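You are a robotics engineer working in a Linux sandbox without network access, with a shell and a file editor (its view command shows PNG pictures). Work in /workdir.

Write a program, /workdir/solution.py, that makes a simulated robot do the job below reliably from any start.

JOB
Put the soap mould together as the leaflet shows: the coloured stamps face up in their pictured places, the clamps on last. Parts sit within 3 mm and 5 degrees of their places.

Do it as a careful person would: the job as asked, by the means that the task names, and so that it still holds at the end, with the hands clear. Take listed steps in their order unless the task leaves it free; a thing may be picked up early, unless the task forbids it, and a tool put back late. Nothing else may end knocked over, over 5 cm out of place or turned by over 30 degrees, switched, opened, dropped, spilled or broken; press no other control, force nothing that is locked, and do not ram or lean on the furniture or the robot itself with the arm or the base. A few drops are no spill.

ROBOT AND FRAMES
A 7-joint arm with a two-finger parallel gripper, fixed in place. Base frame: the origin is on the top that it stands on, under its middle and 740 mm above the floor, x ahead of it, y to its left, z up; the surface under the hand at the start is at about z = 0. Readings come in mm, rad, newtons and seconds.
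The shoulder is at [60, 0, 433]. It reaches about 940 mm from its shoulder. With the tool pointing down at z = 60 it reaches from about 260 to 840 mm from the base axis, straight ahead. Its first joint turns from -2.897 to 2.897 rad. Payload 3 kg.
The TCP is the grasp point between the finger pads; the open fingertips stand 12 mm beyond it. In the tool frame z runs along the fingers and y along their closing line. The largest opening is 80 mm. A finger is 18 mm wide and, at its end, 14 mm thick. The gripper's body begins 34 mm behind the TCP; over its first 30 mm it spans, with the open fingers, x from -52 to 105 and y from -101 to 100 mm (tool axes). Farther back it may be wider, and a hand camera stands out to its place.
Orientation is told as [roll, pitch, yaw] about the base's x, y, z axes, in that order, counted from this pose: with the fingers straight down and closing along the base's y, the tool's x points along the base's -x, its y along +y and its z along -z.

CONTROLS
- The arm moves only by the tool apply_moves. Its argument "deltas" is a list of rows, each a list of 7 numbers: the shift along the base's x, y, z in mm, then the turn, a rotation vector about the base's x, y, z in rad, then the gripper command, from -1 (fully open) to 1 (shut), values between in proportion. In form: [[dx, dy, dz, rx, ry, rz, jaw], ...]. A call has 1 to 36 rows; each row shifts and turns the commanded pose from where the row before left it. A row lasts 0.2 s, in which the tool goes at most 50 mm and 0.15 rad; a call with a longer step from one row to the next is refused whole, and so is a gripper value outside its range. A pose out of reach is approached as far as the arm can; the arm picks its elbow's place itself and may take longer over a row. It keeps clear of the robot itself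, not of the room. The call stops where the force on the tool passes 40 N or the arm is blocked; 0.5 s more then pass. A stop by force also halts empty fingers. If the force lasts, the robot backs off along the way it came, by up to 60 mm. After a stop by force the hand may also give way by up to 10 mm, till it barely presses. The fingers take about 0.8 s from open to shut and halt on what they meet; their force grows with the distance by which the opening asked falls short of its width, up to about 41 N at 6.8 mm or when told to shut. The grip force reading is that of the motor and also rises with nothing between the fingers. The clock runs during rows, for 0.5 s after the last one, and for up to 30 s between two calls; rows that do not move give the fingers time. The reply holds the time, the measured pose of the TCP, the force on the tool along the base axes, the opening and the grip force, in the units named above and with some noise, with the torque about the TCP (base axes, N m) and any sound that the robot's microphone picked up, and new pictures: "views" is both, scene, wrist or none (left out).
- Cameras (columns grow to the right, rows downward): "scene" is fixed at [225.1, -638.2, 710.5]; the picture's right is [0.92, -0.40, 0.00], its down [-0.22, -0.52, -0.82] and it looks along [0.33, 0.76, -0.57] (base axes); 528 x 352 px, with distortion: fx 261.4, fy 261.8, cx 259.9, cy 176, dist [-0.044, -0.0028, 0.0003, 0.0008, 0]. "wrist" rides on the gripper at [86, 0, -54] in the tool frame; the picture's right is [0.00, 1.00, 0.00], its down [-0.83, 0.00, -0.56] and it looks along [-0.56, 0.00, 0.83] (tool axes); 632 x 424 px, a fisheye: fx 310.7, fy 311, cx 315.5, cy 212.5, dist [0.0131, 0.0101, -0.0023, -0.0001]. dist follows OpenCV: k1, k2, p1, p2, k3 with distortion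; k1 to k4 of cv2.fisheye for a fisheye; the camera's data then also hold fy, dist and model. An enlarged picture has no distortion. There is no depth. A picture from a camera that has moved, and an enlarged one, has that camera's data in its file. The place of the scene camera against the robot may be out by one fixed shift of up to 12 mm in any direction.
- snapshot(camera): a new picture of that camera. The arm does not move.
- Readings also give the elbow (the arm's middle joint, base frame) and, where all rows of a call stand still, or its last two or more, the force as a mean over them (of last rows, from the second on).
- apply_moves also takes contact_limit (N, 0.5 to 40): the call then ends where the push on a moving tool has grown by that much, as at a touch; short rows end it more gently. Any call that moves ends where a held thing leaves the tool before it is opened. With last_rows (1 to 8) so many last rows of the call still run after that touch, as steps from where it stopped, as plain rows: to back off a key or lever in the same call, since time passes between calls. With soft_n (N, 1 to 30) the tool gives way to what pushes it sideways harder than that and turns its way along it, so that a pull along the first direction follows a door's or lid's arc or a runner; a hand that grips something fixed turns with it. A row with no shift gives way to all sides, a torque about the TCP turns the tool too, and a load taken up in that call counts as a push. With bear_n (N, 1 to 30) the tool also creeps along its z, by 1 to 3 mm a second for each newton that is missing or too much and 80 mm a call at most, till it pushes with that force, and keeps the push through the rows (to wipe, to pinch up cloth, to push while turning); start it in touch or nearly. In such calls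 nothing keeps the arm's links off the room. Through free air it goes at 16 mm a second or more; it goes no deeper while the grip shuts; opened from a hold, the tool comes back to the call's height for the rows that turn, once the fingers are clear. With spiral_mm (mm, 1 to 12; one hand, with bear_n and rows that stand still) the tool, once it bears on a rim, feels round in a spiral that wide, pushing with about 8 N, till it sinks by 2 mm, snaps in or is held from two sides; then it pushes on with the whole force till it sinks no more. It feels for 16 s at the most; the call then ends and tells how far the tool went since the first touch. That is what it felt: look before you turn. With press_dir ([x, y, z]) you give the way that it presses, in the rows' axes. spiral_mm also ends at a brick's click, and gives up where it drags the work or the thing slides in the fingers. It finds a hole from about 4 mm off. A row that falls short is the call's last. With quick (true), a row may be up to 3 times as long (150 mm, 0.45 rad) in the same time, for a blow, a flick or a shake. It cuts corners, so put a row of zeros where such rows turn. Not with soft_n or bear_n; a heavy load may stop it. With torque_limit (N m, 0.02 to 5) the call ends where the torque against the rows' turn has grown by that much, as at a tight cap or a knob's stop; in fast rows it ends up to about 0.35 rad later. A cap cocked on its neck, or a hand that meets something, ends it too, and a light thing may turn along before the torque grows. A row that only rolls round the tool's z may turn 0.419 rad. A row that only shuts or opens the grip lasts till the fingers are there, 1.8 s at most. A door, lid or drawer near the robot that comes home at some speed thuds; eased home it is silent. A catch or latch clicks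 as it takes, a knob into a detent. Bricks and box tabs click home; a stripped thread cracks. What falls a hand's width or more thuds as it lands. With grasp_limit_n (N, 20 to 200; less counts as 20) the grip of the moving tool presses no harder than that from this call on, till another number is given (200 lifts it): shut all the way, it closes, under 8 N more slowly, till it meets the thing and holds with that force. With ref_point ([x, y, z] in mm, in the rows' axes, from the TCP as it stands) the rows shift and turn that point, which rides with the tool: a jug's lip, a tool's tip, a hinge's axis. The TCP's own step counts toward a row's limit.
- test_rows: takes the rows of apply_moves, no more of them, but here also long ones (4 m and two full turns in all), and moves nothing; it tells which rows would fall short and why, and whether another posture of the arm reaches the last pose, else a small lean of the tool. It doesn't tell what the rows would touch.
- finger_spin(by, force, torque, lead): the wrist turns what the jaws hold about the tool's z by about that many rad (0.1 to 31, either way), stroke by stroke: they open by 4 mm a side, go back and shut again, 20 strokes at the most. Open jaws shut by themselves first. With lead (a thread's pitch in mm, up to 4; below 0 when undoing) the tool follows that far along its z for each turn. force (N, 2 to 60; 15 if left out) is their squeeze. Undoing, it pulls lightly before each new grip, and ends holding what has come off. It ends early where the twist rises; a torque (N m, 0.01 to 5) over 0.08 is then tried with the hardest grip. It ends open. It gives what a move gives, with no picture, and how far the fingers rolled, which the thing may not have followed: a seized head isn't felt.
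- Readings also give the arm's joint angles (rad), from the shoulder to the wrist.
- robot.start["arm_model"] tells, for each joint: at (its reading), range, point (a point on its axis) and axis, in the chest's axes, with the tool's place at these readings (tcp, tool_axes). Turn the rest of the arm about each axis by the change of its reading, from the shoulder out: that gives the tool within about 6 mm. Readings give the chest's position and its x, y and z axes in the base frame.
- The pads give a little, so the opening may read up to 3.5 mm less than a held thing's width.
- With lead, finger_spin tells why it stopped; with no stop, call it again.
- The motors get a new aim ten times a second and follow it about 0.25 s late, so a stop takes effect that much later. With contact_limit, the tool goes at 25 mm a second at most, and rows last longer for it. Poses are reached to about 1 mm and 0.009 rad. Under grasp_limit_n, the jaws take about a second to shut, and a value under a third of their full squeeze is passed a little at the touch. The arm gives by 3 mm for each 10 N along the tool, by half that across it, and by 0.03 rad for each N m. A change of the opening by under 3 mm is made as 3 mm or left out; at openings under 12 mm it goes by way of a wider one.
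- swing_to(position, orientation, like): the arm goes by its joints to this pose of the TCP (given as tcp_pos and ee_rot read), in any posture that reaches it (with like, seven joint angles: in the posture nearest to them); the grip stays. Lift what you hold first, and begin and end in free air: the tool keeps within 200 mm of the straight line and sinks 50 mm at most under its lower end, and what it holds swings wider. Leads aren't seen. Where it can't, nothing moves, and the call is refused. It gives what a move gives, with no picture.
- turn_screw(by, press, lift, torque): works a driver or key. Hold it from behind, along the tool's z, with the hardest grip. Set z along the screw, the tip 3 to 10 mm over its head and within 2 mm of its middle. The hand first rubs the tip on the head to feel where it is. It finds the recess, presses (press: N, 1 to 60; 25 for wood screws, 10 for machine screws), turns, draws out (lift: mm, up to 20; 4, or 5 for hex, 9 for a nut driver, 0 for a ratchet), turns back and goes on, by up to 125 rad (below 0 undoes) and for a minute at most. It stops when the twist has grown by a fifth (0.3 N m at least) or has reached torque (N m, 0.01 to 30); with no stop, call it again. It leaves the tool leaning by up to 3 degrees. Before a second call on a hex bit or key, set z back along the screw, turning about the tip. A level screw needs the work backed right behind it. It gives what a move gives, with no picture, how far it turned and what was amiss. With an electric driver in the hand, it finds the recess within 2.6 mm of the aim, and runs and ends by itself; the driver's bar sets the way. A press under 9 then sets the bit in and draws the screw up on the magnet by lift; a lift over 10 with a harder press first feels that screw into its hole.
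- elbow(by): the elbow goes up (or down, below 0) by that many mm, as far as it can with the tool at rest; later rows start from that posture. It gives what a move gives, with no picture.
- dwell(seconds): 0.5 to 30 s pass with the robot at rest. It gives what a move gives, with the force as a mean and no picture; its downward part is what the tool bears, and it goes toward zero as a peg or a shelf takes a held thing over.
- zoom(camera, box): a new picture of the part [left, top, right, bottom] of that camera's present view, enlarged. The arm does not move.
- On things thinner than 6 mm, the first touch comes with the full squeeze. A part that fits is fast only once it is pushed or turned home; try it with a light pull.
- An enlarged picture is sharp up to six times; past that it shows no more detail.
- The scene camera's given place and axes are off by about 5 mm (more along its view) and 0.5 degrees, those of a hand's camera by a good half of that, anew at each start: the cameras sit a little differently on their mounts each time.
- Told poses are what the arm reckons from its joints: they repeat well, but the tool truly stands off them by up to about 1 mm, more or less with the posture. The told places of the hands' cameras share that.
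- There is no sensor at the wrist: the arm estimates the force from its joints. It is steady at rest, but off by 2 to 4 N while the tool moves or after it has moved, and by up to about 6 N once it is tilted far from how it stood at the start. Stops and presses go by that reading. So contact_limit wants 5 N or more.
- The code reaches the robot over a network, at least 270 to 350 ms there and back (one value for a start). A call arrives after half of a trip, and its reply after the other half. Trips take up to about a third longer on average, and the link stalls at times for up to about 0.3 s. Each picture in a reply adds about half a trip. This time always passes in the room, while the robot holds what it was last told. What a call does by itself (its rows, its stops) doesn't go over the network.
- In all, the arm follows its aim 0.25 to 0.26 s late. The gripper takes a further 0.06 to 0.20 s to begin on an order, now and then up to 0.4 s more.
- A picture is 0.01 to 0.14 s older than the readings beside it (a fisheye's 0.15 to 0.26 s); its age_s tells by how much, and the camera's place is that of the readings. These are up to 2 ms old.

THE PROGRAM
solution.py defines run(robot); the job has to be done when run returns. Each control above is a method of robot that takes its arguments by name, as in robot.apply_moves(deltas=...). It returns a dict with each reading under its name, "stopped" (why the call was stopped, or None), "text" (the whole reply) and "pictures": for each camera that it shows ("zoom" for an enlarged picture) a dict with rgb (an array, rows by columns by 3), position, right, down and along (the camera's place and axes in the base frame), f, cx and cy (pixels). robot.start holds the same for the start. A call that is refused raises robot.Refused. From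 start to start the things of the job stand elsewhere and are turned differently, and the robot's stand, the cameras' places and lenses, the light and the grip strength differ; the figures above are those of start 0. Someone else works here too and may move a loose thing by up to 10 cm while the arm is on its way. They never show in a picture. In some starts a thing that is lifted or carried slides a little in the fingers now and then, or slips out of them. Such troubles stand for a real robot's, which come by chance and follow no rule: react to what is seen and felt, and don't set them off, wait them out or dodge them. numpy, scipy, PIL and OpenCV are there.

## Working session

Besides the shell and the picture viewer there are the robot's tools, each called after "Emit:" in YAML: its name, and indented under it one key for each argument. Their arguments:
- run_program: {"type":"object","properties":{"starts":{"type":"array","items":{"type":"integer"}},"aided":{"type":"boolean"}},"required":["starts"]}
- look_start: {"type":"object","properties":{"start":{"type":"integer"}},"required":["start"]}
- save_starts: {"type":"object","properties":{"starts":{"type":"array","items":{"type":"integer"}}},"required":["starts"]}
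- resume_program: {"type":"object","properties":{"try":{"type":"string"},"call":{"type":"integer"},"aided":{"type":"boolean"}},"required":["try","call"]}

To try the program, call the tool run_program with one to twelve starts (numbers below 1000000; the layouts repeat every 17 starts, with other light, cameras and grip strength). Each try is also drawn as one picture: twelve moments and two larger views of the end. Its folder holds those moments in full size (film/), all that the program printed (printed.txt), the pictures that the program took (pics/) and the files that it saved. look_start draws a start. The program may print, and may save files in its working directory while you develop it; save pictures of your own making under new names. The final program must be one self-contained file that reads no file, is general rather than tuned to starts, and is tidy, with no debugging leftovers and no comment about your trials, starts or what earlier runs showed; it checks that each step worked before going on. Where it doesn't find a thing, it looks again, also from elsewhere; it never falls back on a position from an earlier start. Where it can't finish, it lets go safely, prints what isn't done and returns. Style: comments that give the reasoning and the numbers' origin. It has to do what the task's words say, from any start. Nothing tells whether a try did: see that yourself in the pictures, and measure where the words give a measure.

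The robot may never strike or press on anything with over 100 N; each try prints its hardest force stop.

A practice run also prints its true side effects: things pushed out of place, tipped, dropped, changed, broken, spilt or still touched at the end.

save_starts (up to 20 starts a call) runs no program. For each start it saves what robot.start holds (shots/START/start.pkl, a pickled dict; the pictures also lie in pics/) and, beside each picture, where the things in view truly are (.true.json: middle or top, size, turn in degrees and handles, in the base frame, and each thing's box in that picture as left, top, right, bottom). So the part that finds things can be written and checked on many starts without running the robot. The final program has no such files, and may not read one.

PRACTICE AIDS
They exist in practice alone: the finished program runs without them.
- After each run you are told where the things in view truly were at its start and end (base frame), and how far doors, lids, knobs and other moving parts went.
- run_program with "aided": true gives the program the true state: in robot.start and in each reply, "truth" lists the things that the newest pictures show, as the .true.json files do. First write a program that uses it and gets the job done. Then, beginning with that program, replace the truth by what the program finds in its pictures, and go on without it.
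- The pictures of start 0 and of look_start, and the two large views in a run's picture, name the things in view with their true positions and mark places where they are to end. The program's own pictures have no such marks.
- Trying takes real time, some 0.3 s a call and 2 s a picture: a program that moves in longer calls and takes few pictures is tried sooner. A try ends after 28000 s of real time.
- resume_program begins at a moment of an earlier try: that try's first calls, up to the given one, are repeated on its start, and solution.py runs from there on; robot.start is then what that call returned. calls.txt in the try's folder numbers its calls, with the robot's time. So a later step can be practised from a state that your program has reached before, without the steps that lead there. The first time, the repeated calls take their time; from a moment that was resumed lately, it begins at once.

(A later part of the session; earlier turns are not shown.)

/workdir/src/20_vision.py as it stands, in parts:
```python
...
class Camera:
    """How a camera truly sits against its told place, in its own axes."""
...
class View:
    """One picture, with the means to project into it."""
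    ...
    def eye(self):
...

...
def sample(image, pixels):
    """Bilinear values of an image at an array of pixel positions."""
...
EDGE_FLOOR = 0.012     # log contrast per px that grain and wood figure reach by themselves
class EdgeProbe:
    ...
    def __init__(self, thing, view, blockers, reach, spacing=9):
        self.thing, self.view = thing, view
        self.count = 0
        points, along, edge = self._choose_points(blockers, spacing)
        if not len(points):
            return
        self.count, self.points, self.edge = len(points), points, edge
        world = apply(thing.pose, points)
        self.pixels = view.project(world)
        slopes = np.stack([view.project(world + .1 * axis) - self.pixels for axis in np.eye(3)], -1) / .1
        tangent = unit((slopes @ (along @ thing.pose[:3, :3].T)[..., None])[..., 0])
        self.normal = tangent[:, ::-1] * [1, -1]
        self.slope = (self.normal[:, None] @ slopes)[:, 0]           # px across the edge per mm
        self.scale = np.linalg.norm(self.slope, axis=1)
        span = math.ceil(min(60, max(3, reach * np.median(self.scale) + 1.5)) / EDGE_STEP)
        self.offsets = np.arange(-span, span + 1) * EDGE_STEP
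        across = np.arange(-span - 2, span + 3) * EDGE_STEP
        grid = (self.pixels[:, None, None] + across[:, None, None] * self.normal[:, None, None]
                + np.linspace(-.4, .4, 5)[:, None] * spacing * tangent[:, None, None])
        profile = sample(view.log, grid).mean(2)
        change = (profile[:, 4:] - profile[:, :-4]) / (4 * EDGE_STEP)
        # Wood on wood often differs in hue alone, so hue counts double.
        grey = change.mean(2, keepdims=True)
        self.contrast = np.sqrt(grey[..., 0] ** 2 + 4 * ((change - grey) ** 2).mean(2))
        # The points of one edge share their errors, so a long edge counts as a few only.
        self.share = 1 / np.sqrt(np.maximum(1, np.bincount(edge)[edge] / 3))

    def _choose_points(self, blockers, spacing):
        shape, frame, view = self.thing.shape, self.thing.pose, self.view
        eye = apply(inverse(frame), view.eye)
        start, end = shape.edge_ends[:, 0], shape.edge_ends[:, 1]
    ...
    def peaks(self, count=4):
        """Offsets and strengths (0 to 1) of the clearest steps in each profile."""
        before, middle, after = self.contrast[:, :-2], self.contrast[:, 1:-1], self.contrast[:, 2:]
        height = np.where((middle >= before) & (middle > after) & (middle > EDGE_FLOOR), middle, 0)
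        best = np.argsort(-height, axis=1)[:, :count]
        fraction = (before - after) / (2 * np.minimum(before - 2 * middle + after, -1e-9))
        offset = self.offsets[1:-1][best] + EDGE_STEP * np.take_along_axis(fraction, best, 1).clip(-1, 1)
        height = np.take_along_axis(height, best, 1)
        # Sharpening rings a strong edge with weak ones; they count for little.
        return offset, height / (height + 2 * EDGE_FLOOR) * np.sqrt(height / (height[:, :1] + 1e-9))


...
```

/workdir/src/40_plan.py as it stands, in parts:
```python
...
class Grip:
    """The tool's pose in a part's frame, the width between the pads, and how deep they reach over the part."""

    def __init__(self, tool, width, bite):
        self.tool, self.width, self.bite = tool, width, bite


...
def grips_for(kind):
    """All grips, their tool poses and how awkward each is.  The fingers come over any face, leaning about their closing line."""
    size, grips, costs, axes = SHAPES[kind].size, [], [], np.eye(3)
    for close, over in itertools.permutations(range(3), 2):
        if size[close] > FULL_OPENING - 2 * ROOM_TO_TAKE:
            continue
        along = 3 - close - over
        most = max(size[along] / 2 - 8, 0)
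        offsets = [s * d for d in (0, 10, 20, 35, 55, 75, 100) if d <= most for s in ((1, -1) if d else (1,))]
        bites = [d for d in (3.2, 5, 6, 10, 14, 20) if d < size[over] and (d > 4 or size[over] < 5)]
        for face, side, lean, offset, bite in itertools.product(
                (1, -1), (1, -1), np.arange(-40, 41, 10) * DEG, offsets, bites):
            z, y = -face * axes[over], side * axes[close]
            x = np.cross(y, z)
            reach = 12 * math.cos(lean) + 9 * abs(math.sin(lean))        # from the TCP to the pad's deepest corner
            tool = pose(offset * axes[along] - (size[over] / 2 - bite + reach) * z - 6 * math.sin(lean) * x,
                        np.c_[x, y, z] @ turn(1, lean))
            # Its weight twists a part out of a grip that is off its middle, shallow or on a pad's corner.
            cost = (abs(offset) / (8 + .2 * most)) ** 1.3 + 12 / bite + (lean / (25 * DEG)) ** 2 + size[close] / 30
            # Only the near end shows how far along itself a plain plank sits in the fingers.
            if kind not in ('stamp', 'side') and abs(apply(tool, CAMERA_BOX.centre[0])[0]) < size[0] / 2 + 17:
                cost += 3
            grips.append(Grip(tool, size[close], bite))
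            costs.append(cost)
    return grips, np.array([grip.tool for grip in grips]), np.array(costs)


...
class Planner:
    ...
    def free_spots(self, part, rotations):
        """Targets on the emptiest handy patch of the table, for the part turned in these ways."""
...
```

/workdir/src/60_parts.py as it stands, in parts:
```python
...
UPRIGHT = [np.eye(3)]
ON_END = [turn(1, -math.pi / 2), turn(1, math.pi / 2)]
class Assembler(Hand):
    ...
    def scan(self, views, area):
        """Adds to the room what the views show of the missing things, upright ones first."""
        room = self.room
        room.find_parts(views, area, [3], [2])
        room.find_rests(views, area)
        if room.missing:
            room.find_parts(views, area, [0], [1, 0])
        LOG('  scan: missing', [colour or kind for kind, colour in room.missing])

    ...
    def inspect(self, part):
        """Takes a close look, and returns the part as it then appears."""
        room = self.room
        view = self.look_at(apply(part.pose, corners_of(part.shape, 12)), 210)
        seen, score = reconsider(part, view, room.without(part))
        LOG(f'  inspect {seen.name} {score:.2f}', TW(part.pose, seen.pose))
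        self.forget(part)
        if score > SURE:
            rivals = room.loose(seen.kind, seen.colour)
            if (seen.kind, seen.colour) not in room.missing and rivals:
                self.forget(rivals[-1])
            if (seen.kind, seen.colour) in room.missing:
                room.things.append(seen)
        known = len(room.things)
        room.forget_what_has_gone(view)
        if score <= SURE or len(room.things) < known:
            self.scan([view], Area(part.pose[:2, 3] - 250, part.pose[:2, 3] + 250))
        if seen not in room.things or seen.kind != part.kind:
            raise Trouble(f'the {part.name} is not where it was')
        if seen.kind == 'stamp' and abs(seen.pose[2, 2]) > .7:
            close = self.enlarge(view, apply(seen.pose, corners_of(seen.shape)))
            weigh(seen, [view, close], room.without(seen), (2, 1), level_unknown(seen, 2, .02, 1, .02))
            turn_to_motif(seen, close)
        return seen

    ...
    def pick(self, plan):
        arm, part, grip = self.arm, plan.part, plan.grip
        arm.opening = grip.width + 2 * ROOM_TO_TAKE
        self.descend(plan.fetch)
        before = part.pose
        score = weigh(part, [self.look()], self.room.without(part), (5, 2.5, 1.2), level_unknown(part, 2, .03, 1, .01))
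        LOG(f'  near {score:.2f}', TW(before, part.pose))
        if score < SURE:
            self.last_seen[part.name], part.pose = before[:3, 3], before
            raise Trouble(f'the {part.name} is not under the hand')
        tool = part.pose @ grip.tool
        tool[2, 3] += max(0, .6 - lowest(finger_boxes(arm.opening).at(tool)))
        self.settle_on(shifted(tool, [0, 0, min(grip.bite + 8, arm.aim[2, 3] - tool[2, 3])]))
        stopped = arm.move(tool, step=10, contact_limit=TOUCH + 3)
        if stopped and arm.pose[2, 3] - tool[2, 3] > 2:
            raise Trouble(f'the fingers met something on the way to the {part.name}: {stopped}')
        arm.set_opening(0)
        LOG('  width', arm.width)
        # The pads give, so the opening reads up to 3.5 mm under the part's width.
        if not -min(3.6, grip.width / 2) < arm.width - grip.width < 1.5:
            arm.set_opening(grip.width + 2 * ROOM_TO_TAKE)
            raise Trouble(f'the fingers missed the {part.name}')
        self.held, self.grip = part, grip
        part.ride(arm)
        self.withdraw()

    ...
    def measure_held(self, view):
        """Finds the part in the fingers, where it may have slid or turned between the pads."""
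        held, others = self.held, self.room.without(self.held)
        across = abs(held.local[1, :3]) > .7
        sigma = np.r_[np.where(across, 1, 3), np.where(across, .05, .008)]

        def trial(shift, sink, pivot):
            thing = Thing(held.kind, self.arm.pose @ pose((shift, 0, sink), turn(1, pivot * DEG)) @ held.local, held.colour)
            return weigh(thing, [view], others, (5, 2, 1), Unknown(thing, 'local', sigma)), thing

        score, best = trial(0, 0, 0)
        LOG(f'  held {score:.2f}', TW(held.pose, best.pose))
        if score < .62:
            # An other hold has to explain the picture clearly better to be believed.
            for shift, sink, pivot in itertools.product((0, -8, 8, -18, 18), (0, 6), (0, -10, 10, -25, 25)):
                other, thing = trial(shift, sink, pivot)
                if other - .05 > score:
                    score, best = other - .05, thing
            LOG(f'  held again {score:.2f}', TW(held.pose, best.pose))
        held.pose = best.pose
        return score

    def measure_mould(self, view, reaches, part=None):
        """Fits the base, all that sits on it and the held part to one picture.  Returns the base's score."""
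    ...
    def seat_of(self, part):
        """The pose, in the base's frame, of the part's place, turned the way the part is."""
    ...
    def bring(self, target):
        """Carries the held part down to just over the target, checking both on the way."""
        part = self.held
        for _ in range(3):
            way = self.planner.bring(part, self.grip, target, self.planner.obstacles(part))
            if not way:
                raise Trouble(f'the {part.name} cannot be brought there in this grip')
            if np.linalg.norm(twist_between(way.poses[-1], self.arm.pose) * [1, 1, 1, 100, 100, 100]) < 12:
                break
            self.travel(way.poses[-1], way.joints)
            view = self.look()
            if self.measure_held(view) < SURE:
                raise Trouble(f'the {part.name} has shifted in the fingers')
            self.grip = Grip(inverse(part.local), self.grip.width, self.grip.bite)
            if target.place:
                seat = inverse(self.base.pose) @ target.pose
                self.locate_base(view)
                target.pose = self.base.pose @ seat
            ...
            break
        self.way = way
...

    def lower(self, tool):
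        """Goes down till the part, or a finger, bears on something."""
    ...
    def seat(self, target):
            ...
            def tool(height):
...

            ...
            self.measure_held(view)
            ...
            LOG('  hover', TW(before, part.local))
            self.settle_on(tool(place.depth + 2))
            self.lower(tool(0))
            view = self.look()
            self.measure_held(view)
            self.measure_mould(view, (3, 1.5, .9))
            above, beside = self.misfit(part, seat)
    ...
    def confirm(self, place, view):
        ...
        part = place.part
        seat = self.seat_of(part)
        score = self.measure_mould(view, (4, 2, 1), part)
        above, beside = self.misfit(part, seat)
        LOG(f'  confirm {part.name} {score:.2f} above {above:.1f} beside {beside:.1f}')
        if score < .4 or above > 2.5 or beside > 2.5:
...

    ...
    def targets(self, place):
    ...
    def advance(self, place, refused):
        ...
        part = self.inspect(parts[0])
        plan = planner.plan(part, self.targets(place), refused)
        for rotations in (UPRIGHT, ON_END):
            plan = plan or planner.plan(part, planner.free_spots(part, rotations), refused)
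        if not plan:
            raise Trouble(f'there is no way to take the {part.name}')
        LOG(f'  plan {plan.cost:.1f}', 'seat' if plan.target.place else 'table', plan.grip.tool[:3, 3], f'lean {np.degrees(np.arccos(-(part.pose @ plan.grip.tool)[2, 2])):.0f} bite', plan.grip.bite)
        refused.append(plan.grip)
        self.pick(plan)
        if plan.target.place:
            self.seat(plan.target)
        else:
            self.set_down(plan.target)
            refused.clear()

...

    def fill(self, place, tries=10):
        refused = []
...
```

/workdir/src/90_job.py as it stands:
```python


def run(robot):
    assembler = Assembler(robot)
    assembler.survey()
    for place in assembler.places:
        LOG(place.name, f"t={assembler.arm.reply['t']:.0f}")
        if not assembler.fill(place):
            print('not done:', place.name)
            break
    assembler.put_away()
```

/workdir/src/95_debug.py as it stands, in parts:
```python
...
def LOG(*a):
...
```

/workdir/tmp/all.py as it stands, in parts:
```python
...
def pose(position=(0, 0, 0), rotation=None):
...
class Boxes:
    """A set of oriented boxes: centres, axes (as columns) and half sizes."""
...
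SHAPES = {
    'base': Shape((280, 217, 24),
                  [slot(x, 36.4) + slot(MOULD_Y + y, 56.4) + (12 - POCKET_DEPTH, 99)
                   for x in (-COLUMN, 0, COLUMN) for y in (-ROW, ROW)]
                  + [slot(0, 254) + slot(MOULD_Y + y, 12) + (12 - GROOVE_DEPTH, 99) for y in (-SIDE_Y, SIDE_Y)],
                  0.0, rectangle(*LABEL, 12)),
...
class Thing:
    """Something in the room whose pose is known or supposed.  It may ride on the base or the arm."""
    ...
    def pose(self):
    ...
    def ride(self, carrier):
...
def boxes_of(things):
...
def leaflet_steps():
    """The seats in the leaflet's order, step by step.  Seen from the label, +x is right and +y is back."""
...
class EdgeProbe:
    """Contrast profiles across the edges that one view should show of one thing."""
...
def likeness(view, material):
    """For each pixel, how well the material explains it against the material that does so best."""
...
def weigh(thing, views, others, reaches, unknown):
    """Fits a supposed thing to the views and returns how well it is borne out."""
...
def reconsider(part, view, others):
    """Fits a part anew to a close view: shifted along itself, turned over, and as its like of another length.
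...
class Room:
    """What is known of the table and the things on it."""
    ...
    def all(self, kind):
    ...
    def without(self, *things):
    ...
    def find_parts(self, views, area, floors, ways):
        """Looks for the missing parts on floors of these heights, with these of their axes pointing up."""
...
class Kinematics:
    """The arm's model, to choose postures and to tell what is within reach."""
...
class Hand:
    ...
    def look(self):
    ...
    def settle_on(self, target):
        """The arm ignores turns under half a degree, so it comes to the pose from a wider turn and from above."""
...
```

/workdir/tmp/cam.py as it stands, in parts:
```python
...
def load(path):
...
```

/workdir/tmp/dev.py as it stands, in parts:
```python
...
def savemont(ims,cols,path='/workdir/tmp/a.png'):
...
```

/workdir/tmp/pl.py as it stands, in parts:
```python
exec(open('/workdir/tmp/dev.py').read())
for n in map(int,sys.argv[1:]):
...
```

```bash
cd /workdir
cat >> src/95_debug.py <<'E'
import pickle
_D=[0]
def DUMP(tag,a,*views):
    T=a.room.things; _D[0]+=1
    pickle.dump(dict(tag=tag,things=[(t.kind,t.colour,t.pose,None if t.carrier is None else 'base' if t.carrier is a.base else 'arm') for t in T],
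        places=[T.index(p.part) if p.part in T else -1 for p in a.places],offset=a.camera.offset,table=a.camera.table,pose=a.arm.pose,width=a.arm.width,
        joints=a.arm.joints,grip=a.grip and dict(vars(a.grip)),outline=a.room.outline,walls=vars(a.room.walls),start={k:v for k,v in a.robot.start.items() if k!='pictures'},mount=a.planner.mount,
        views=[({**v.lens,'rgb':cv2.imencode('.png',v.rgb)[1]},vars(v.screen)) for v in views]),open(f'd{_D[0]}.pkl','wb'))
    open('log.txt','a').write(f'[d{_D[0]}]')
E
cat >> tmp/dev.py <<'E'
def restore(path):
    import types
    s=pickle.load(open(path if path.endswith('.pkl') else path+'.pkl','rb')); a=Assembler.__new__(Assembler)
    a.camera=Camera(); a.camera.offset=s['offset']; a.camera.table=s['table']; a.room=Room(); a.room.outline=s['outline']; a.room.walls=Boxes(**s['walls'])
    a.arm=types.SimpleNamespace(pose=s['pose'],aim=s['pose'],width=s['width'],joints=s['joints'],model=Kinematics(s['start']))
    a.planner=Planner(a.arm.model,a.room,s['mount']); a.places=[p for st in leaflet_steps() for p in st]; a.held=None; a.way=None; a.last_seen={}; a.tag=s['tag']
    T=a.room.things=[Thing(k,p,c) for k,c,p,_ in s['things']]; a.base=(a.room.all('base') or [None])[0]
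    for t,(_,_,_,c) in zip(T,s['things']):
        if c: t.ride(a.base if c=='base' else a.arm)
        if c=='arm': a.held=t
    for p,i in zip(a.places,s['places']): p.part=T[i] if i>=0 else None
    a.grip=None
    if s['grip']: a.grip=Grip.__new__(Grip); vars(a.grip).update(s['grip'])
    return a,[View({**l,'rgb':cv2.imdecode(l['rgb'],1)},a.camera,Boxes(**b)) for l,b in s['views']]
SAVE=lambda *a,**k:None; DUMP=lambda *a:None
E
python - <<'E'
import re
p='/workdir/src/20_vision.py'; s=open(p).read()
s=s.replace("""        self.contrast = np.sqrt(grey[..., 0] ** 2 + 4 * ((change - grey) ** 2).mean(2))
""","""        self.contrast = np.sqrt(grey[..., 0] ** 2 + 4 * ((change - grey) ** 2).mean(2))
        # A stamp's own edges have its colour on one side; those of its pocket, close by, have not.
        self.own = np.ones(self.contrast.shape)
        if thing.colour:
            like = sample(likeness(view, thing.colour), grid[:, :, 2])
            self.own = .15 + .85 * np.maximum(like[:, 4:], like[:, :-4])
""")
s=s.replace("""        height = np.where((middle >= before) & (middle > after) & (middle > EDGE_FLOOR), middle, 0)
""","""        height = ((middle >= before) & (middle > after) & (middle > EDGE_FLOOR)) * middle * self.own[:, 1:-1]
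""")
open(p,'w').write(s)

p='/workdir/src/40_plan.py'; s=open(p).read()
s=s.replace('''    """The tool's pose in a part's frame, the width between the pads, and how deep they reach over the part."""

    def __init__(self, tool, width, bite):
        self.tool, self.width, self.bite = tool, width, bite
''','''    """The tool's pose in a part's frame, the width between the pads, how deep they reach, and how awkward it is."""

    def __init__(self, tool, width, bite, cost=0.0):
        self.tool, self.width, self.bite, self.cost = tool, width, bite, cost
''')
s=s.replace('''    """All grips, their tool poses and how awkward each is.  The fingers come over any face, leaning about their closing line."""
    size, grips, costs, axes = SHAPES[kind].size, [], [], np.eye(3)
''','''    """All grips, with their tool poses and costs.  The fingers come over any face, leaning about their closing line."""
    size, grips, axes = SHAPES[kind].size, [], np.eye(3)
''')
s=s.replace('''            grips.append(Grip(tool, size[close], bite))
            costs.append(cost)
    return grips, np.array([grip.tool for grip in grips]), np.array(costs)
''','''            grips.append(Grip(tool, size[close], bite, cost))
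    return grips, np.array([grip.tool for grip in grips]), np.array([grip.cost for grip in grips])
''')
open(p,'w').write(s)

p='/workdir/src/60_parts.py'; s=open(p).read()
s=s.replace('''        plan = planner.plan(part, self.targets(place), refused)
        for rotations in (UPRIGHT, ON_END):
            plan = plan or planner.plan(part, planner.free_spots(part, rotations), refused)
        if not plan:
''','''        plan = planner.plan(part, self.targets(place), refused)
        if not plan or 'divider' not in part.kind:
            # An awkward grip is only good for bringing the part out to where a better one can be had.
            spots = planner.free_spots(part, UPRIGHT)
            frame, part.pose = part.pose, spots[0].pose
            better = planner.plan(part, self.targets(place), refused)
            part.pose = frame
            if not plan or (better and better.grip.cost < plan.grip.cost - 1):
                plan = (planner.plan(part, spots, refused) or plan
                        or planner.plan(part, planner.free_spots(part, ON_END), refused))
        if not plan:
''')
s=s.replace('''        score, best = trial(0, 0, 0)
''','''        DUMP('held', self, view)
        score, best = trial(0, 0, 0)
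''')
s=s.replace('''        seen, score = reconsider(part, view, room.without(part))
''','''        DUMP('inspect', self, view)
        seen, score = reconsider(part, view, room.without(part))
''')
s=s.replace('''        score = weigh(part, [self.look()], self.room''','''        view = self.look()
        DUMP('near', self, view)
        score = weigh(part, [view], self.room''')
s=s.replace('''        seat = self.seat_of(part)
        score = self.measure_mould(view, (4, 2, 1), part)
''','''        seat = self.seat_of(part)
        DUMP('confirm', self, view)
        score = self.measure_mould(view, (4, 2, 1), part)
''')
s=s.replace('''        room.find_parts(views, area, [3], [2])
''','''        DUMP('scan', self, *views)
        room.find_parts(views, area, [3], [2])
''')
s=s.replace('''            self.settle_on(tool(place.depth + 2))
            self.lower(tool(0))
            view = self.look()
''','''            self.settle_on(tool(place.depth + 2))
            self.lower(tool(0))
            LOG(f'  sunk {arm.pose[2, 3] - tool(0)[2, 3]:.1f}')
            view = self.look()
''')
s=s.replace("    def fill(self, place, tries=10):","    def fill(self, place, tries=4):")
open(p,'w').write(s)
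p='/workdir/src/90_job.py'; s=open(p).read()
open(p,'w').write(s)
E
./build.sh && python -c "import solution"
```

```text
(no output)
```

Emit:
run_program:
  starts: [53,51,57,60]

```text
start 53: the program ran to its end; ended at 246 s after 148 calls; force stops 0; side effects: none; picture: runs/019_start53/film.png
truly, at the start (base frame, mm): pink soap stamp middle [544.0, -109.0, 6.0], turned 136.0 degrees; orange soap stamp middle [213.0, 45.0, 6.0], turned -164.0 degrees; yellow soap stamp middle [251.0, -49.0, 6.0], turned -2.0 degrees; green soap stamp middle [280.0, -192.0, 6.0], turned 48.0 degrees; purple soap stamp middle [259.0, -367.0, 6.0], turned -166.0 degrees; blue soap stamp middle [197.0, -147.0, 6.0], turned -147.0 degrees; dark mould clamp middle [648.0, 232.0, 20.0], turned -144.0 degrees; dark mould clamp middle [676.0, 193.0, 20.0], turned -144.0 degrees; long divider middle [705.0, 155.0, 29.0], turned -144.0 degrees; mould side middle [733.0, 116.0, 33.0], turned -144.0 degrees; mould side middle [762.0, 78.0, 33.0], turned 36.0 degrees; short divider middle [329.0, -237.0, 29.0], turned -135.0 degrees; short divider middle [359.0, -267.0, 29.0], turned -135.0 degrees; mould end middle [398.0, -154.0, 23.0], turned -41.0 degrees; mould end middle [472.0, -436.0, 23.0], turned -31.0 degrees; soap mould base middle [449.0, 46.0, 12.0], turned -135.0 degrees
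truly, at the end (base frame, mm): pink soap stamp middle [518.0, 57.0, 26.0], turned -135.0 degrees; orange soap stamp middle [478.0, 17.0, 26.0], turned 45.0 degrees; yellow soap stamp middle [391.0, 329.0, 6.0], turned -45.0 degrees; green soap stamp middle [280.0, -192.0, 6.0], turned 48.0 degrees; purple soap stamp middle [259.0, -367.0, 6.0], turned -166.0 degrees; blue soap stamp middle [197.0, -147.0, 6.0], turned -147.0 degrees; dark mould clamp middle [648.0, 232.0, 20.0], turned -144.0 degrees; dark mould clamp middle [676.0, 193.0, 20.0], turned -144.0 degrees; long divider middle [705.0, 155.0, 29.0], turned -144.0 degrees; mould side middle [733.0, 116.0, 33.0], turned -144.0 degrees; mould side middle [762.0, 78.0, 33.0], turned 36.0 degrees; short divider middle [329.0, -237.0, 29.0], turned -135.0 degrees; short divider middle [359.0, -267.0, 29.0], turned -135.0 degrees; mould end middle [398.0, -154.0, 23.0], turned -41.0 degrees; mould end middle [472.0, -436.0, 23.0], turned -31.0 degrees; soap mould base middle [449.0, 46.0, 12.0], turned -135.0 degrees
yellow stamp: no clear way
yellow stamp: no clear way
yellow stamp: no clear way
not done: yellow stamp

start 51: the program crashed; ended at 123 s after 81 calls; force stops 0; side effects: stamp marigold is still touched; picture: runs/019_start51/film.png
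truly, at the start (base frame, mm): pink soap stamp middle [484.0, 113.0, 6.0], turned 141.0 degrees; orange soap stamp middle [264.0, 9.0, 6.0], turned 97.0 degrees; yellow soap stamp middle [331.0, -27.0, 6.0], turned -4.0 degrees; green soap stamp middle [196.0, -200.0, 6.0], turned -67.0 degrees; purple soap stamp middle [671.0, -72.0, 6.0], turned 134.0 degrees; blue soap stamp middle [378.0, -266.0, 6.0], turned -57.0 degrees; dark mould clamp middle [183.0, 459.0, 14.0], turned 78.0 degrees; dark mould clamp middle [526.0, 484.0, 14.0], turned 86.0 degrees; long divider middle [372.0, 534.0, 29.0], turned -82.0 degrees; mould side middle [419.0, 540.0, 33.0], turned -82.0 degrees; mould side middle [467.0, 547.0, 33.0], turned 98.0 degrees; short divider middle [395.0, -93.0, 29.0], turned -101.0 degrees; short divider middle [436.0, -100.0, 29.0], turned -101.0 degrees; mould end middle [478.0, -108.0, 29.0], turned -101.0 degrees; mould end middle [519.0, -116.0, 29.0], turned -101.0 degrees; soap mould base middle [285.0, 200.0, 12.0], turned -90.0 degrees
truly, at the end (base frame, mm): pink soap stamp middle [326.0, 256.0, 26.0], turned 90.0 degrees; orange soap stamp middle [264.0, 10.0, 165.0], turned 96.0 degrees; yellow soap stamp middle [331.0, -27.0, 6.0], turned -4.0 degrees; green soap stamp middle [196.0, -200.0, 6.0], turned -67.0 degrees; purple soap stamp middle [671.0, -72.0, 6.0], turned 134.0 degrees; blue soap stamp middle [378.0, -266.0, 6.0], turned -57.0 degrees; dark mould clamp middle [183.0, 459.0, 14.0], turned 78.0 degrees; dark mould clamp middle [526.0, 484.0, 14.0], turned 86.0 degrees; mould side middle [419.0, 540.0, 33.0], turned -82.0 degrees; mould side middle [467.0, 547.0, 33.0], turned 98.0 degrees; short divider middle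 [395.0, -93.0, 29.0], turned -101.0 degrees; short divider middle [436.0, -100.0, 29.0], turned -101.0 degrees; mould end middle [478.0, -108.0, 29.0], turned -101.0 degrees; mould end middle [519.0, -116.0, 29.0], turned -101.0 degrees; soap mould base middle [285.0, 200.0, 12.0], turned -90.0 degrees; slotted rest middle [457.0, -104.0, 10.0], turned -101.0 degrees
orange stamp: no clear way
orange stamp: no clear way
orange stamp: no clear way
orange stamp: no clear way
not done: orange stamp
Traceback (most recent call last):
  File "solution.py", line 1855, in run
    assembler.put_away()
    ~~~~~~~~~~~~~~~~~~^^
  File "solution.py", line 1831, in put_away
    return self.set_down(target)
           ~~~~~~~~~~~~~^^^^^^^^
  File "solution.py", line 1729, in set_down
    self.bring(target)
    ~~~~~~~~~~^^^^^^^^
  File "solution.py", line 1701, in bring
    self.travel(way.poses[-1], way.joints)
    ~~~~~~~~~~~^^^^^^^^^^^^^^^^^^^^^^^^^^^
  File "solution.py", line 1461, in travel
    raise Trouble('no clear way')
<run_path>.Trouble: no clear way

start 57: the program crashed; ended at 659 s after 372 calls; force stops 1, the hardest at 47 N; side effects: mould side1 is still touched; picture: runs/019_start57/film.png
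truly, at the start (base frame, mm): pink soap stamp middle [586.0, 86.0, 6.0], turned -14.0 degrees; orange soap stamp middle [204.0, 147.0, 6.0], turned -80.0 degrees; yellow soap stamp middle [240.0, 28.0, 6.0], turned 83.0 degrees; green soap stamp middle [263.0, -116.0, 6.0], turned 132.0 degrees; purple soap stamp middle [255.0, 89.0, 6.0], turned -86.0 degrees; blue soap stamp middle [386.0, 205.0, 6.0], turned -23.0 degrees; dark mould clamp middle [73.0, 585.0, 14.0], turned -31.0 degrees; dark mould clamp middle [445.0, 610.0, 14.0], turned 101.0 degrees; long divider middle [266.0, 656.0, 29.0], turned -74.0 degrees; mould side middle [312.0, 669.0, 33.0], turned -74.0 degrees; mould side middle [358.0, 682.0, 33.0], turned 106.0 degrees; short divider middle [352.0, 61.0, 29.0], turned -92.0 degrees; short divider middle [394.0, 59.0, 29.0], turned -92.0 degrees; mould end middle [450.0, 272.0, 23.0], turned 94.0 degrees; mould end middle [478.0, 56.0, 29.0], turned -92.0 degrees; slotted rest middle [415.0, 59.0, 10.0], turned -92.0 degrees
truly, at the end (base frame, mm): pink soap stamp middle [275.0, 406.0, 26.0], turned 90.0 degrees; orange soap stamp middle [275.0, 350.0, 26.0], turned -90.0 degrees; yellow soap stamp middle [275.0, 294.0, 26.0], turned -90.0 degrees; green soap stamp middle [199.0, 406.0, 26.0], turned -90.0 degrees; purple soap stamp middle [199.0, 350.0, 26.0], turned -90.0 degrees; blue soap stamp middle [199.0, 294.0, 26.0], turned -90.0 degrees; dark mould clamp middle [73.0, 585.0, 14.0], turned -31.0 degrees; dark mould clamp middle [445.0, 610.0, 14.0], turned 101.0 degrees; long divider middle [266.0, 656.0, 29.0], turned -74.0 degrees; mould side middle [317.0, 349.0, 43.0], turned 90.0 degrees; mould side middle [482.0,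 -194.0, 258.0], turned 65.0 degrees; short divider middle [352.0, 61.0, 29.0], turned -92.0 degrees; short divider middle [394.0, 59.0, 29.0], turned -92.0 degrees; mould end middle [450.0, 272.0, 23.0], turned 94.0 degrees; mould end middle [478.0, 56.0, 29.0], turned -92.0 degrees; slotted rest middle [415.0, 59.0, 10.0], turned -92.0 degrees
orange stamp: no clear way
green stamp: the green stamp is not under the hand
green stamp: the green stamp is not where it was
side: the side has shifted in the fingers
side: stopped in row 2: the force on the tool passed its limit at 47 N (the readings are from after the stop);
side: the side has shifted in the fingers
side: the side has shifted in the fingers
side: there is nowhere to put the side
not done: side
Traceback (most recent call last):
  File "solution.py", line 1855, in run
    assembler.put_away()
    ~~~~~~~~~~~~~~~~~~^^
  File "solution.py", line 1832, in put_away
    raise Trouble(f'there is nowhere to put the {part.name}')
<run_path>.Trouble: there is nowhere to put the side

start 60: the program ran to its end; ended at 353 s after 199 calls; force stops 0; side effects: none; picture: runs/019_start60/film.png
truly, at the start (base frame, mm): pink soap stamp middle [238.0, -127.0, 6.0], turned -153.0 degrees; orange soap stamp middle [263.0, 12.0, 6.0], turned -167.0 degrees; yellow soap stamp middle [527.0, -283.0, 6.0], turned -101.0 degrees; green soap stamp middle [188.0, -187.0, 6.0], turned -82.0 degrees; purple soap stamp middle [350.0, -39.0, 6.0], turned -132.0 degrees; blue soap stamp middle [492.0, -161.0, 6.0], turned 37.0 degrees; dark mould clamp middle [588.0, 461.0, 14.0], turned -137.0 degrees; dark mould clamp middle [689.0, 270.0, 20.0], turned -110.0 degrees; long divider middle [734.0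, 254.0, 29.0], turned -110.0 degrees; mould side middle [779.0, 237.0, 33.0], turned -110.0 degrees; mould side middle [824.0, 221.0, 33.0], turned 70.0 degrees; short divider middle [329.0, -166.0, 29.0], turned -135.0 degrees; short divider middle [359.0, -196.0, 29.0], turned -135.0 degrees; mould end middle [584.0, 2.0, 23.0], turned 68.0 degrees; mould end middle [418.0, -255.0, 29.0], turned -135.0 degrees; soap mould base middle [449.0, 117.0, 12.0], turned -135.0 degrees
truly, at the end (base frame, mm): pink soap stamp middle [518.0, 127.0, 26.0], turned -135.0 degrees; orange soap stamp middle [478.0, 88.0, 26.0], turned 45.0 degrees; yellow soap stamp middle [438.0, 48.0, 26.0], turned -135.0 degrees; green soap stamp middle [258.0, -422.0, 6.0], turned -155.0 degrees; purple soap stamp middle [350.0, -39.0, 6.0], turned -132.0 degrees; blue soap stamp middle [492.0, -161.0, 6.0], turned 37.0 degrees; dark mould clamp middle [588.0, 461.0, 14.0], turned -137.0 degrees; dark mould clamp middle [689.0, 270.0, 20.0], turned -110.0 degrees; long divider middle [734.0, 254.0, 29.0], turned -110.0 degrees; mould side middle [779.0, 237.0, 33.0], turned -110.0 degrees; mould side middle [824.0, 221.0, 33.0], turned 70.0 degrees; short divider middle [329.0, -166.0, 29.0], turned -135.0 degrees; short divider middle [359.0, -196.0, 29.0], turned -135.0 degrees; mould end middle [584.0, 2.0, 23.0], turned 68.0 degrees; mould end middle [418.0, -255.0, 29.0], turned -135.0 degrees; slotted rest middle [373.0, -211.0, 10.0], turned -135.0 degrees
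orange stamp: no clear way
orange stamp: no clear way
green stamp: no clear way
green stamp: the green stamp slipped out
green stamp: no clear way
not done: green stamp
```

```bash
cd /workdir && for s in 53 51 60; do echo == $s; grep -B4 -A1 -m2 'no clear way' runs/019_start$s/log.txt | cut -c1-260; done; echo; sed -n '/^green stamp/,$p' runs/019_start57/log.txt | cut -c1-170 | grep -v -e 'held 0.[78]' -e width
```

```text
== 53
  refused it found no way there; nothing moved
  refused it found no way there; nothing moved
  refused it found no way there; nothing moved
  refused it found no way there; nothing moved
!! yellow stamp: no clear way
[d18]  inspect yellow stamp 0.86 [ 0.  -0.   0.9  0.1 -0.2  0.1]
--
  refused it found no way there; nothing moved
  refused it found no way there; nothing moved
  refused it found no way there; nothing moved
  refused it found no way there; nothing moved
!! yellow stamp: no clear way
[d19]  inspect yellow stamp 0.85 [-0.1  0.2  0.4  0.2 -0.2  0. ]
== 51
  width 55.1
  refused it found no way there; nothing moved
  refused it found no way there; nothing moved
  refused it found no way there; nothing moved
!! orange stamp: no clear way
  refused it found no way there; nothing moved
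  refused it found no way there; nothing moved
  refused it found no way there; nothing moved
!! orange stamp: no clear way
  refused it found no way there; nothing moved
== 60
  refused it found no way there; nothing moved
  refused it found no way there; nothing moved
  refused it found no way there; nothing moved
  refused it found no way there; nothing moved
!! orange stamp: no clear way
[d9]  inspect orange stamp 0.86 [-0.   0.2  1.3 -0.2 -0.4  0. ]
--
  refused it found no way there; nothing moved
  refused it found no way there; nothing moved
  refused it found no way there; nothing moved
  refused it found no way there; nothing moved
!! orange stamp: no clear way
[d10]  inspect orange stamp 0.86 [ 0.  -0.   1.2 -0.1 -0.3 -0. ]

green stamp t=262
[d27]  inspect green stamp 0.87 [ 1.2  0.  -0.7 -0.1  0.8  0.2]
  plan 4.1 table [0.  2.1 9.9] lean 20 bite 10
[d28]  near 0.00 [ 2.7 -1.4  0.9  0.   0.   0.3]
!! green stamp: the green stamp is not under the hand
[d29]  inspect green stamp 0.00 [14.8 -4.5  0.6 -0.  -0.1 -0.1]
[d30]  scan: missing []
!! green stamp: the green stamp is not where it was
[d31]  inspect green stamp 0.85 [-0.1  0.8 -0.8 -0.1  0.3  0.5]
  plan 6.1 table [ 0.   3.  14.4] lean 31 bite 6
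[d32]  near 0.88 [-0.1  0.6 -0.4  0.5  0.   0.2]
[d33]  held 0.48 [-1.  -1.4  1.6 11.   0.  -0.1]
  held again 0.80 [-0.9  0.6 -0.6  5.5  0.2  0. ]
[d34]  inspect green stamp 0.88 [-0.2 -0.4 -1.1 -0.1  0.2  0.1]
  plan 3.2 seat [ 0.   0.  11.5] lean 0 bite 6
[d35]  near 0.88 [ 0.9 -0.1 -0.7  0.1 -0.6 -0. ]
[m13]  base 0.74 [ 0.3  0.1 -0.5 -0.  -0.  -0. ]
[m14]  hover [-0.6 -0.2 -0.3  0.1 -0.2 -0.1]
  sunk -1.2
[m15]  peck (0, 0) above -0.8 beside 0.8 [-0.5  0.3 -1.  -0.  -0.4  0.3] stop [ 0.4  1.3 -2.4]
[d39][m16]  confirm green stamp 0.87 above -0.8 beside 0.4
purple stamp t=353
[d40]  inspect purple stamp 0.81 [ 0.7  1.2  0.4 -0.3  2.5 -0.4]
  plan 4.2 seat [ 2.1  0.  13.9] lean 21 bite 6
[d41]  near 0.85 [ 0.7 -0.1  0.1  0.2 -0.6  0. ]
[m17]  base 0.74 [ 0.5 -0.4  0.1  0.1  0.  -0.1]
[m18]  hover [ 0.1  0.4 -1.7 -0.1 -3.  -0. ]
  sunk -1.0
[m19]  peck (0, 0) above -0.4 beside 0.5 [-0.  -0.4 -0.7 -0.1 -0.6 -0.1] stop [-0.8  3.  -1.1]
[d45][m20]  confirm purple stamp 0.90 above 0.0 beside 0.5
blue stamp t=392
[d46]  inspect blue stamp 0.91 [ 2.1  2.3  3.7 -0.  -1.   0. ]
  plan 7.1 table [ 0.  13.  14.4] lean 30 bite 6
[d47]  near 0.75 [-0.5  0.1  0.7  0.5  0.1  0.1]
[d49]  inspect blue stamp 0.92 [ 0.3  0.2 -0.2 -0.1  0.1 -0.1]
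  plan 3.2 seat [ 0.   0.  11.5] lean 0 bite 6
[d50]  near 0.90 [ 1.   0.2  0.1 -0.  -0.3 -0. ]
[m21]  base 0.73 [ 0.2  0.  -0.1  0.   0.   0. ]
[m22]  hover [-0.7 -0.   0.4 -0.1 -0.2 -0.3]
  sunk -0.7
[m23]  peck (0, 0) above -0.4 beside 0.3 [-0.2  0.  -0.6  0.2 -0.1  0.2] stop [ 0.8  1.  -1.4]
[d54][m24]  confirm blue stamp 0.88 above -0.2 beside 0.3
side t=462
[d55]  inspect side 0.58 [  0.6   1.1  -0.    0.9  -1.3 180. ]
  plan 3.6 seat [ 1.   0.  20.4] lean 10 bite 20
[d56]  near 0.88 [ 0.4  0.2  0.3  0.  -0.  -0.1]
[d57]  held 0.19 [ 0.2 -0.7 -0.2  0.1  0.4 -0.1]
  held again 0.19 [ 0.2 -0.7 -0.2  0.1  0.4 -0.1]
!! side: the side has shifted in the fingers
[d58]  held 0.45 [-0.6 -0.2 -0.5  0.1  0.1 -0. ]
  held again 0.45 [-0.6 -0.2 -0.5  0.1  0.1 -0. ]
[d59]  inspect side 0.85 [-0.1  0.3 -0.2 -0.4 -0.2  0.2]
  plan 1.0 seat [ 0.  0. 19.] lean 1 bite 20
[d60]  near 0.84 [ 1.   0.3  0.3  0.  -0.1  0. ]
[d61]  held 0.53 [ 0.1 -0.1 -0.3  0.   0.4 -0.2]
  held again 0.53 [ 0.1 -0.1 -0.3  0.   0.4 -0.2]
[m25]  base 0.80 [ 0.1 -0.7  0.3 -0.  -0.1 -0. ]
[d62]  held 0.56 [-0.1  0.5  0.5 -0.1 -0.   0.2]
  held again 0.56 [-0.1  0.5  0.5 -0.1 -0.   0.2]
[m26]  hover [-0.   0.5  0.5 -0.1 -0.1  0.2]
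  sunk 1.0
[d63]  held 0.56 [-0.6 -0.4 -0.1  0.   0.6 -0.2]
  held again 0.56 [-0.6 -0.4 -0.1  0.   0.6 -0.2]
[m27]  peck (0, 0) above 1.8 beside 1.1 [-0.6 -0.6  0.6  0.1  0.6 -0. ] stop [0.2 0.2 0.7]
[d64][m28]  confirm side 0.82 above 1.5 beside 1.2
side t=550
[d65]  inspect side 0.66 [0.4 0.8 1.4 0.5 0.3 0. ]
  plan 1.6 seat [-1.   0.  20.4] lean 10 bite 20
[d66]  near 0.83 [-0.   0.2 -0.1 -0.1 -0.1 -0.1]
[d67]  held 0.42 [-0.1  0.  -0.5 -0.5 -0.4 -0. ]
  held again 0.42 [-0.1  0.  -0.5 -0.5 -0.4 -0. ]
[m29]  base 0.62 [0.1 0.6 0.  0.1 0.2 0.1]
[d68]  held 0.22 [-0.3  0.3  0.4  0.3  0.1  0.1]
  held again 0.30 [-24.5   0.1   0.8  -0.   -0.7   0.1]
[m30]  hover [-24.7   0.1   0.8   0.   -0.6   0.1]
  sunk 5.9
[d69]  held 0.33 [ 2.3 -0.5 -1.4  0.1 -2.2 -0.1]
  held again 0.33 [ 2.3 -0.5 -1.4  0.1 -2.2 -0.1]
[m31]  peck (0, 0) above 9.7 beside 3.0 [-1.7 -0.5  4.7  0.1 -2.2 -0.1] stop [-0.9  0.7 -0.8]
[d70]  held 0.31 [-0.5  0.2  0.1 -0.   0.3 -0. ]
  held again 0.31 [-0.5  0.2  0.1 -0.   0.3 -0. ]
[m32]  hover [-0.7  0.3  0.1  0.   0.3  0. ]
  sunk 5.4
[d71]  held 0.34 [ 0.3  0.3 -0.9 -0.  -1.3 -0.1]
  held again 0.34 [ 0.3  0.3 -0.9 -0.  -1.3 -0.1]
[m33]  peck (0, 0) above 7.9 beside 1.9 [-1.2 -0.2  4.5 -0.1 -1.5  0.1] stop [-0.2  2.  -2. ]
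[d72]  held 0.34 [-2.3 -0.3  0.2  0.1 -0.2  0. ]
  held again 0.37 [-25.2   0.1   9.7  -0.1  26.2   0.2]
[m34]  hover [-24.9  -0.2   9.8  -0.   26.1   0.2]
  sunk -2.1
[d73]  held 0.00 [ 0.1 -1.   5.8  0.1 -6.   0.2]
  held again 0.31 [-15.6  -1.3 -10.5   0.2  -0.2  -0.4]
[m35]  peck (0.9, 0) above -9.9 beside 15.7 [-14.7  -1.3 -12.    0.2   1.   -1. ] None [-1.5  2.3  1.4]
[d74]  held 0.24 [ 0.1  0.3 -1.9 -0.   0.8  0.6]
  held again 0.24 [ 0.1  0.3 -1.9 -0.   0.8  0.6]
[m36]  hover [-0.   0.3 -1.9 -0.1  0.8  0.6]
  sunk -2.7
[d75]  held 0.07 [ 3.1  0.6  0.4 -0.  -2.9  0.8]
  held again 0.14 [ 1.6  1.6 -9.7  0.  -9.1 -0.1]
[m37]  peck (-0.9, 0) above 10.6 beside 9.9 [  2.8   2.  -11.9   0.  -10.   -0.3] None [-1.3  1.  -1.2]
[d76]  held 0.10 [ 20.5   1.5 -12.9  -0.   -1.2   1.5]
  held again 0.23 [ 2.3 -1.5 15.3  0.   6.2  0.2]
[m38]  hover [ 1.8 -1.5 15.2  0.1  6.8  0.4]
  sunk -3.7
[d77]  held 0.40 [ 0.5 -0.2 -0.8  0.1 -2.4 -0.5]
  held again 0.40 [ 0.5 -0.2 -0.8  0.1 -2.4 -0.5]
[m39]  peck (0, 0.7) above 0.1 beside 3.4 [ 1.7  0.6 -4.7  0.2 -2.2 -0.6] None [-0.3  1.6 -2.9]
[d78]  held 0.21 [ 0.2  0.1 -2.6  0.1  1.4  0.6]
  held again 0.27 [ -9.4   0.8 -11.5   0.2 -12.1  -0.7]
[m40]  hover [ -9.9   0.8 -11.4   0.2 -12.1  -0.7]
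  sunk -0.4
[d79]  held 0.30 [-13.4   0.1   9.3  -0.   -0.1   1.6]
  held again 0.30 [-13.4   0.1   9.3  -0.   -0.1   1.6]
[m41]  peck (0, -0.7) above 8.8 beside 12.2 [-11.4  -0.2   8.4   0.2  -0.2   1.6] None [0.2 2.  4.6]
[d80]  held 0.31 [-2.6 -0.5 -0.3  0.1 -0.4  0. ]
  held again 0.44 [-3.1  1.1 17.1 -0.1 15.8  0.2]
[m42]  hover [-3.   2.7 17.6 -0.1 16.2  0.2]
  sunk -0.4
[d81]  held 0.00 [ 0.2 -5.   1.3  0.5 -5.8  0.2]
  held again 0.45 [11.5 -0.9 48.7 -0.  22.2  0.1]
[m43]  peck (1.8, 0) above 101.7 beside 35.3 [14.5  1.6 49.6  0.9 23.1  0.1] stop [3.5 2.5 0. ]
!! side: stopped in row 2: the force on the tool passed its limit at 47 N (the readings are from after the stop); the commanded pose is now the measured one
[d82]  held 0.00 [ 0.4  0.6 -0.2 -0.  -0.2 -0. ]
  held again 0.01 [ 8.1  2.9 14.1  0.4  6.1  0.4]
!! side: the side has shifted in the fingers
[d83]  held 0.20 [-0.4 -0.9 -1.  -0.1 -0.2  0.3]
  held again 0.20 [ 3.4 -1.2  2.9  0.1  7.2  1.1]
!! side: the side has shifted in the fingers
!! side: there is nowhere to put the side
!! not done: side
```

```bash
cd /workdir && cat > tmp/sd.py <<'E'
# sd.py run d1 d2 ... : show the dumps with the model's edges (as stored), k=scale
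exec(open('/workdir/tmp/dev.py').read())
ims=[]; k=float(os.environ.get('K',1.25))
for d in sys.argv[2:]:
    a,vs=restore(f'runs/{sys.argv[1]}/d{d}'); v=vs[int(os.environ.get('V',0))]
    im=cv2.resize(v.rgb,None,fx=k,fy=k,interpolation=cv2.INTER_CUBIC)
    if not os.environ.get('RAW'):
      for t in a.room.things:
        p=EdgeProbe(t,v,boxes_of(a.room.without(t)),1)
        if p.count:
            for q in p.pixels: cv2.circle(im,tuple(int(round(((x+.5)*k-.5)*8)) for x in q),8,(0,255,0) if t is a.held else (0,0,255),-1,cv2.LINE_AA,3)
    cv2.putText(im,f'{d} {a.tag}',(3,14),0,.5,(255,255,0),1); ims.append(im)
savemont(ims,min(len(ims),int(os.environ.get('C',2))))
E
python tmp/sd.py 019_start57 57 61 67 68
```

```text
(no output)
```

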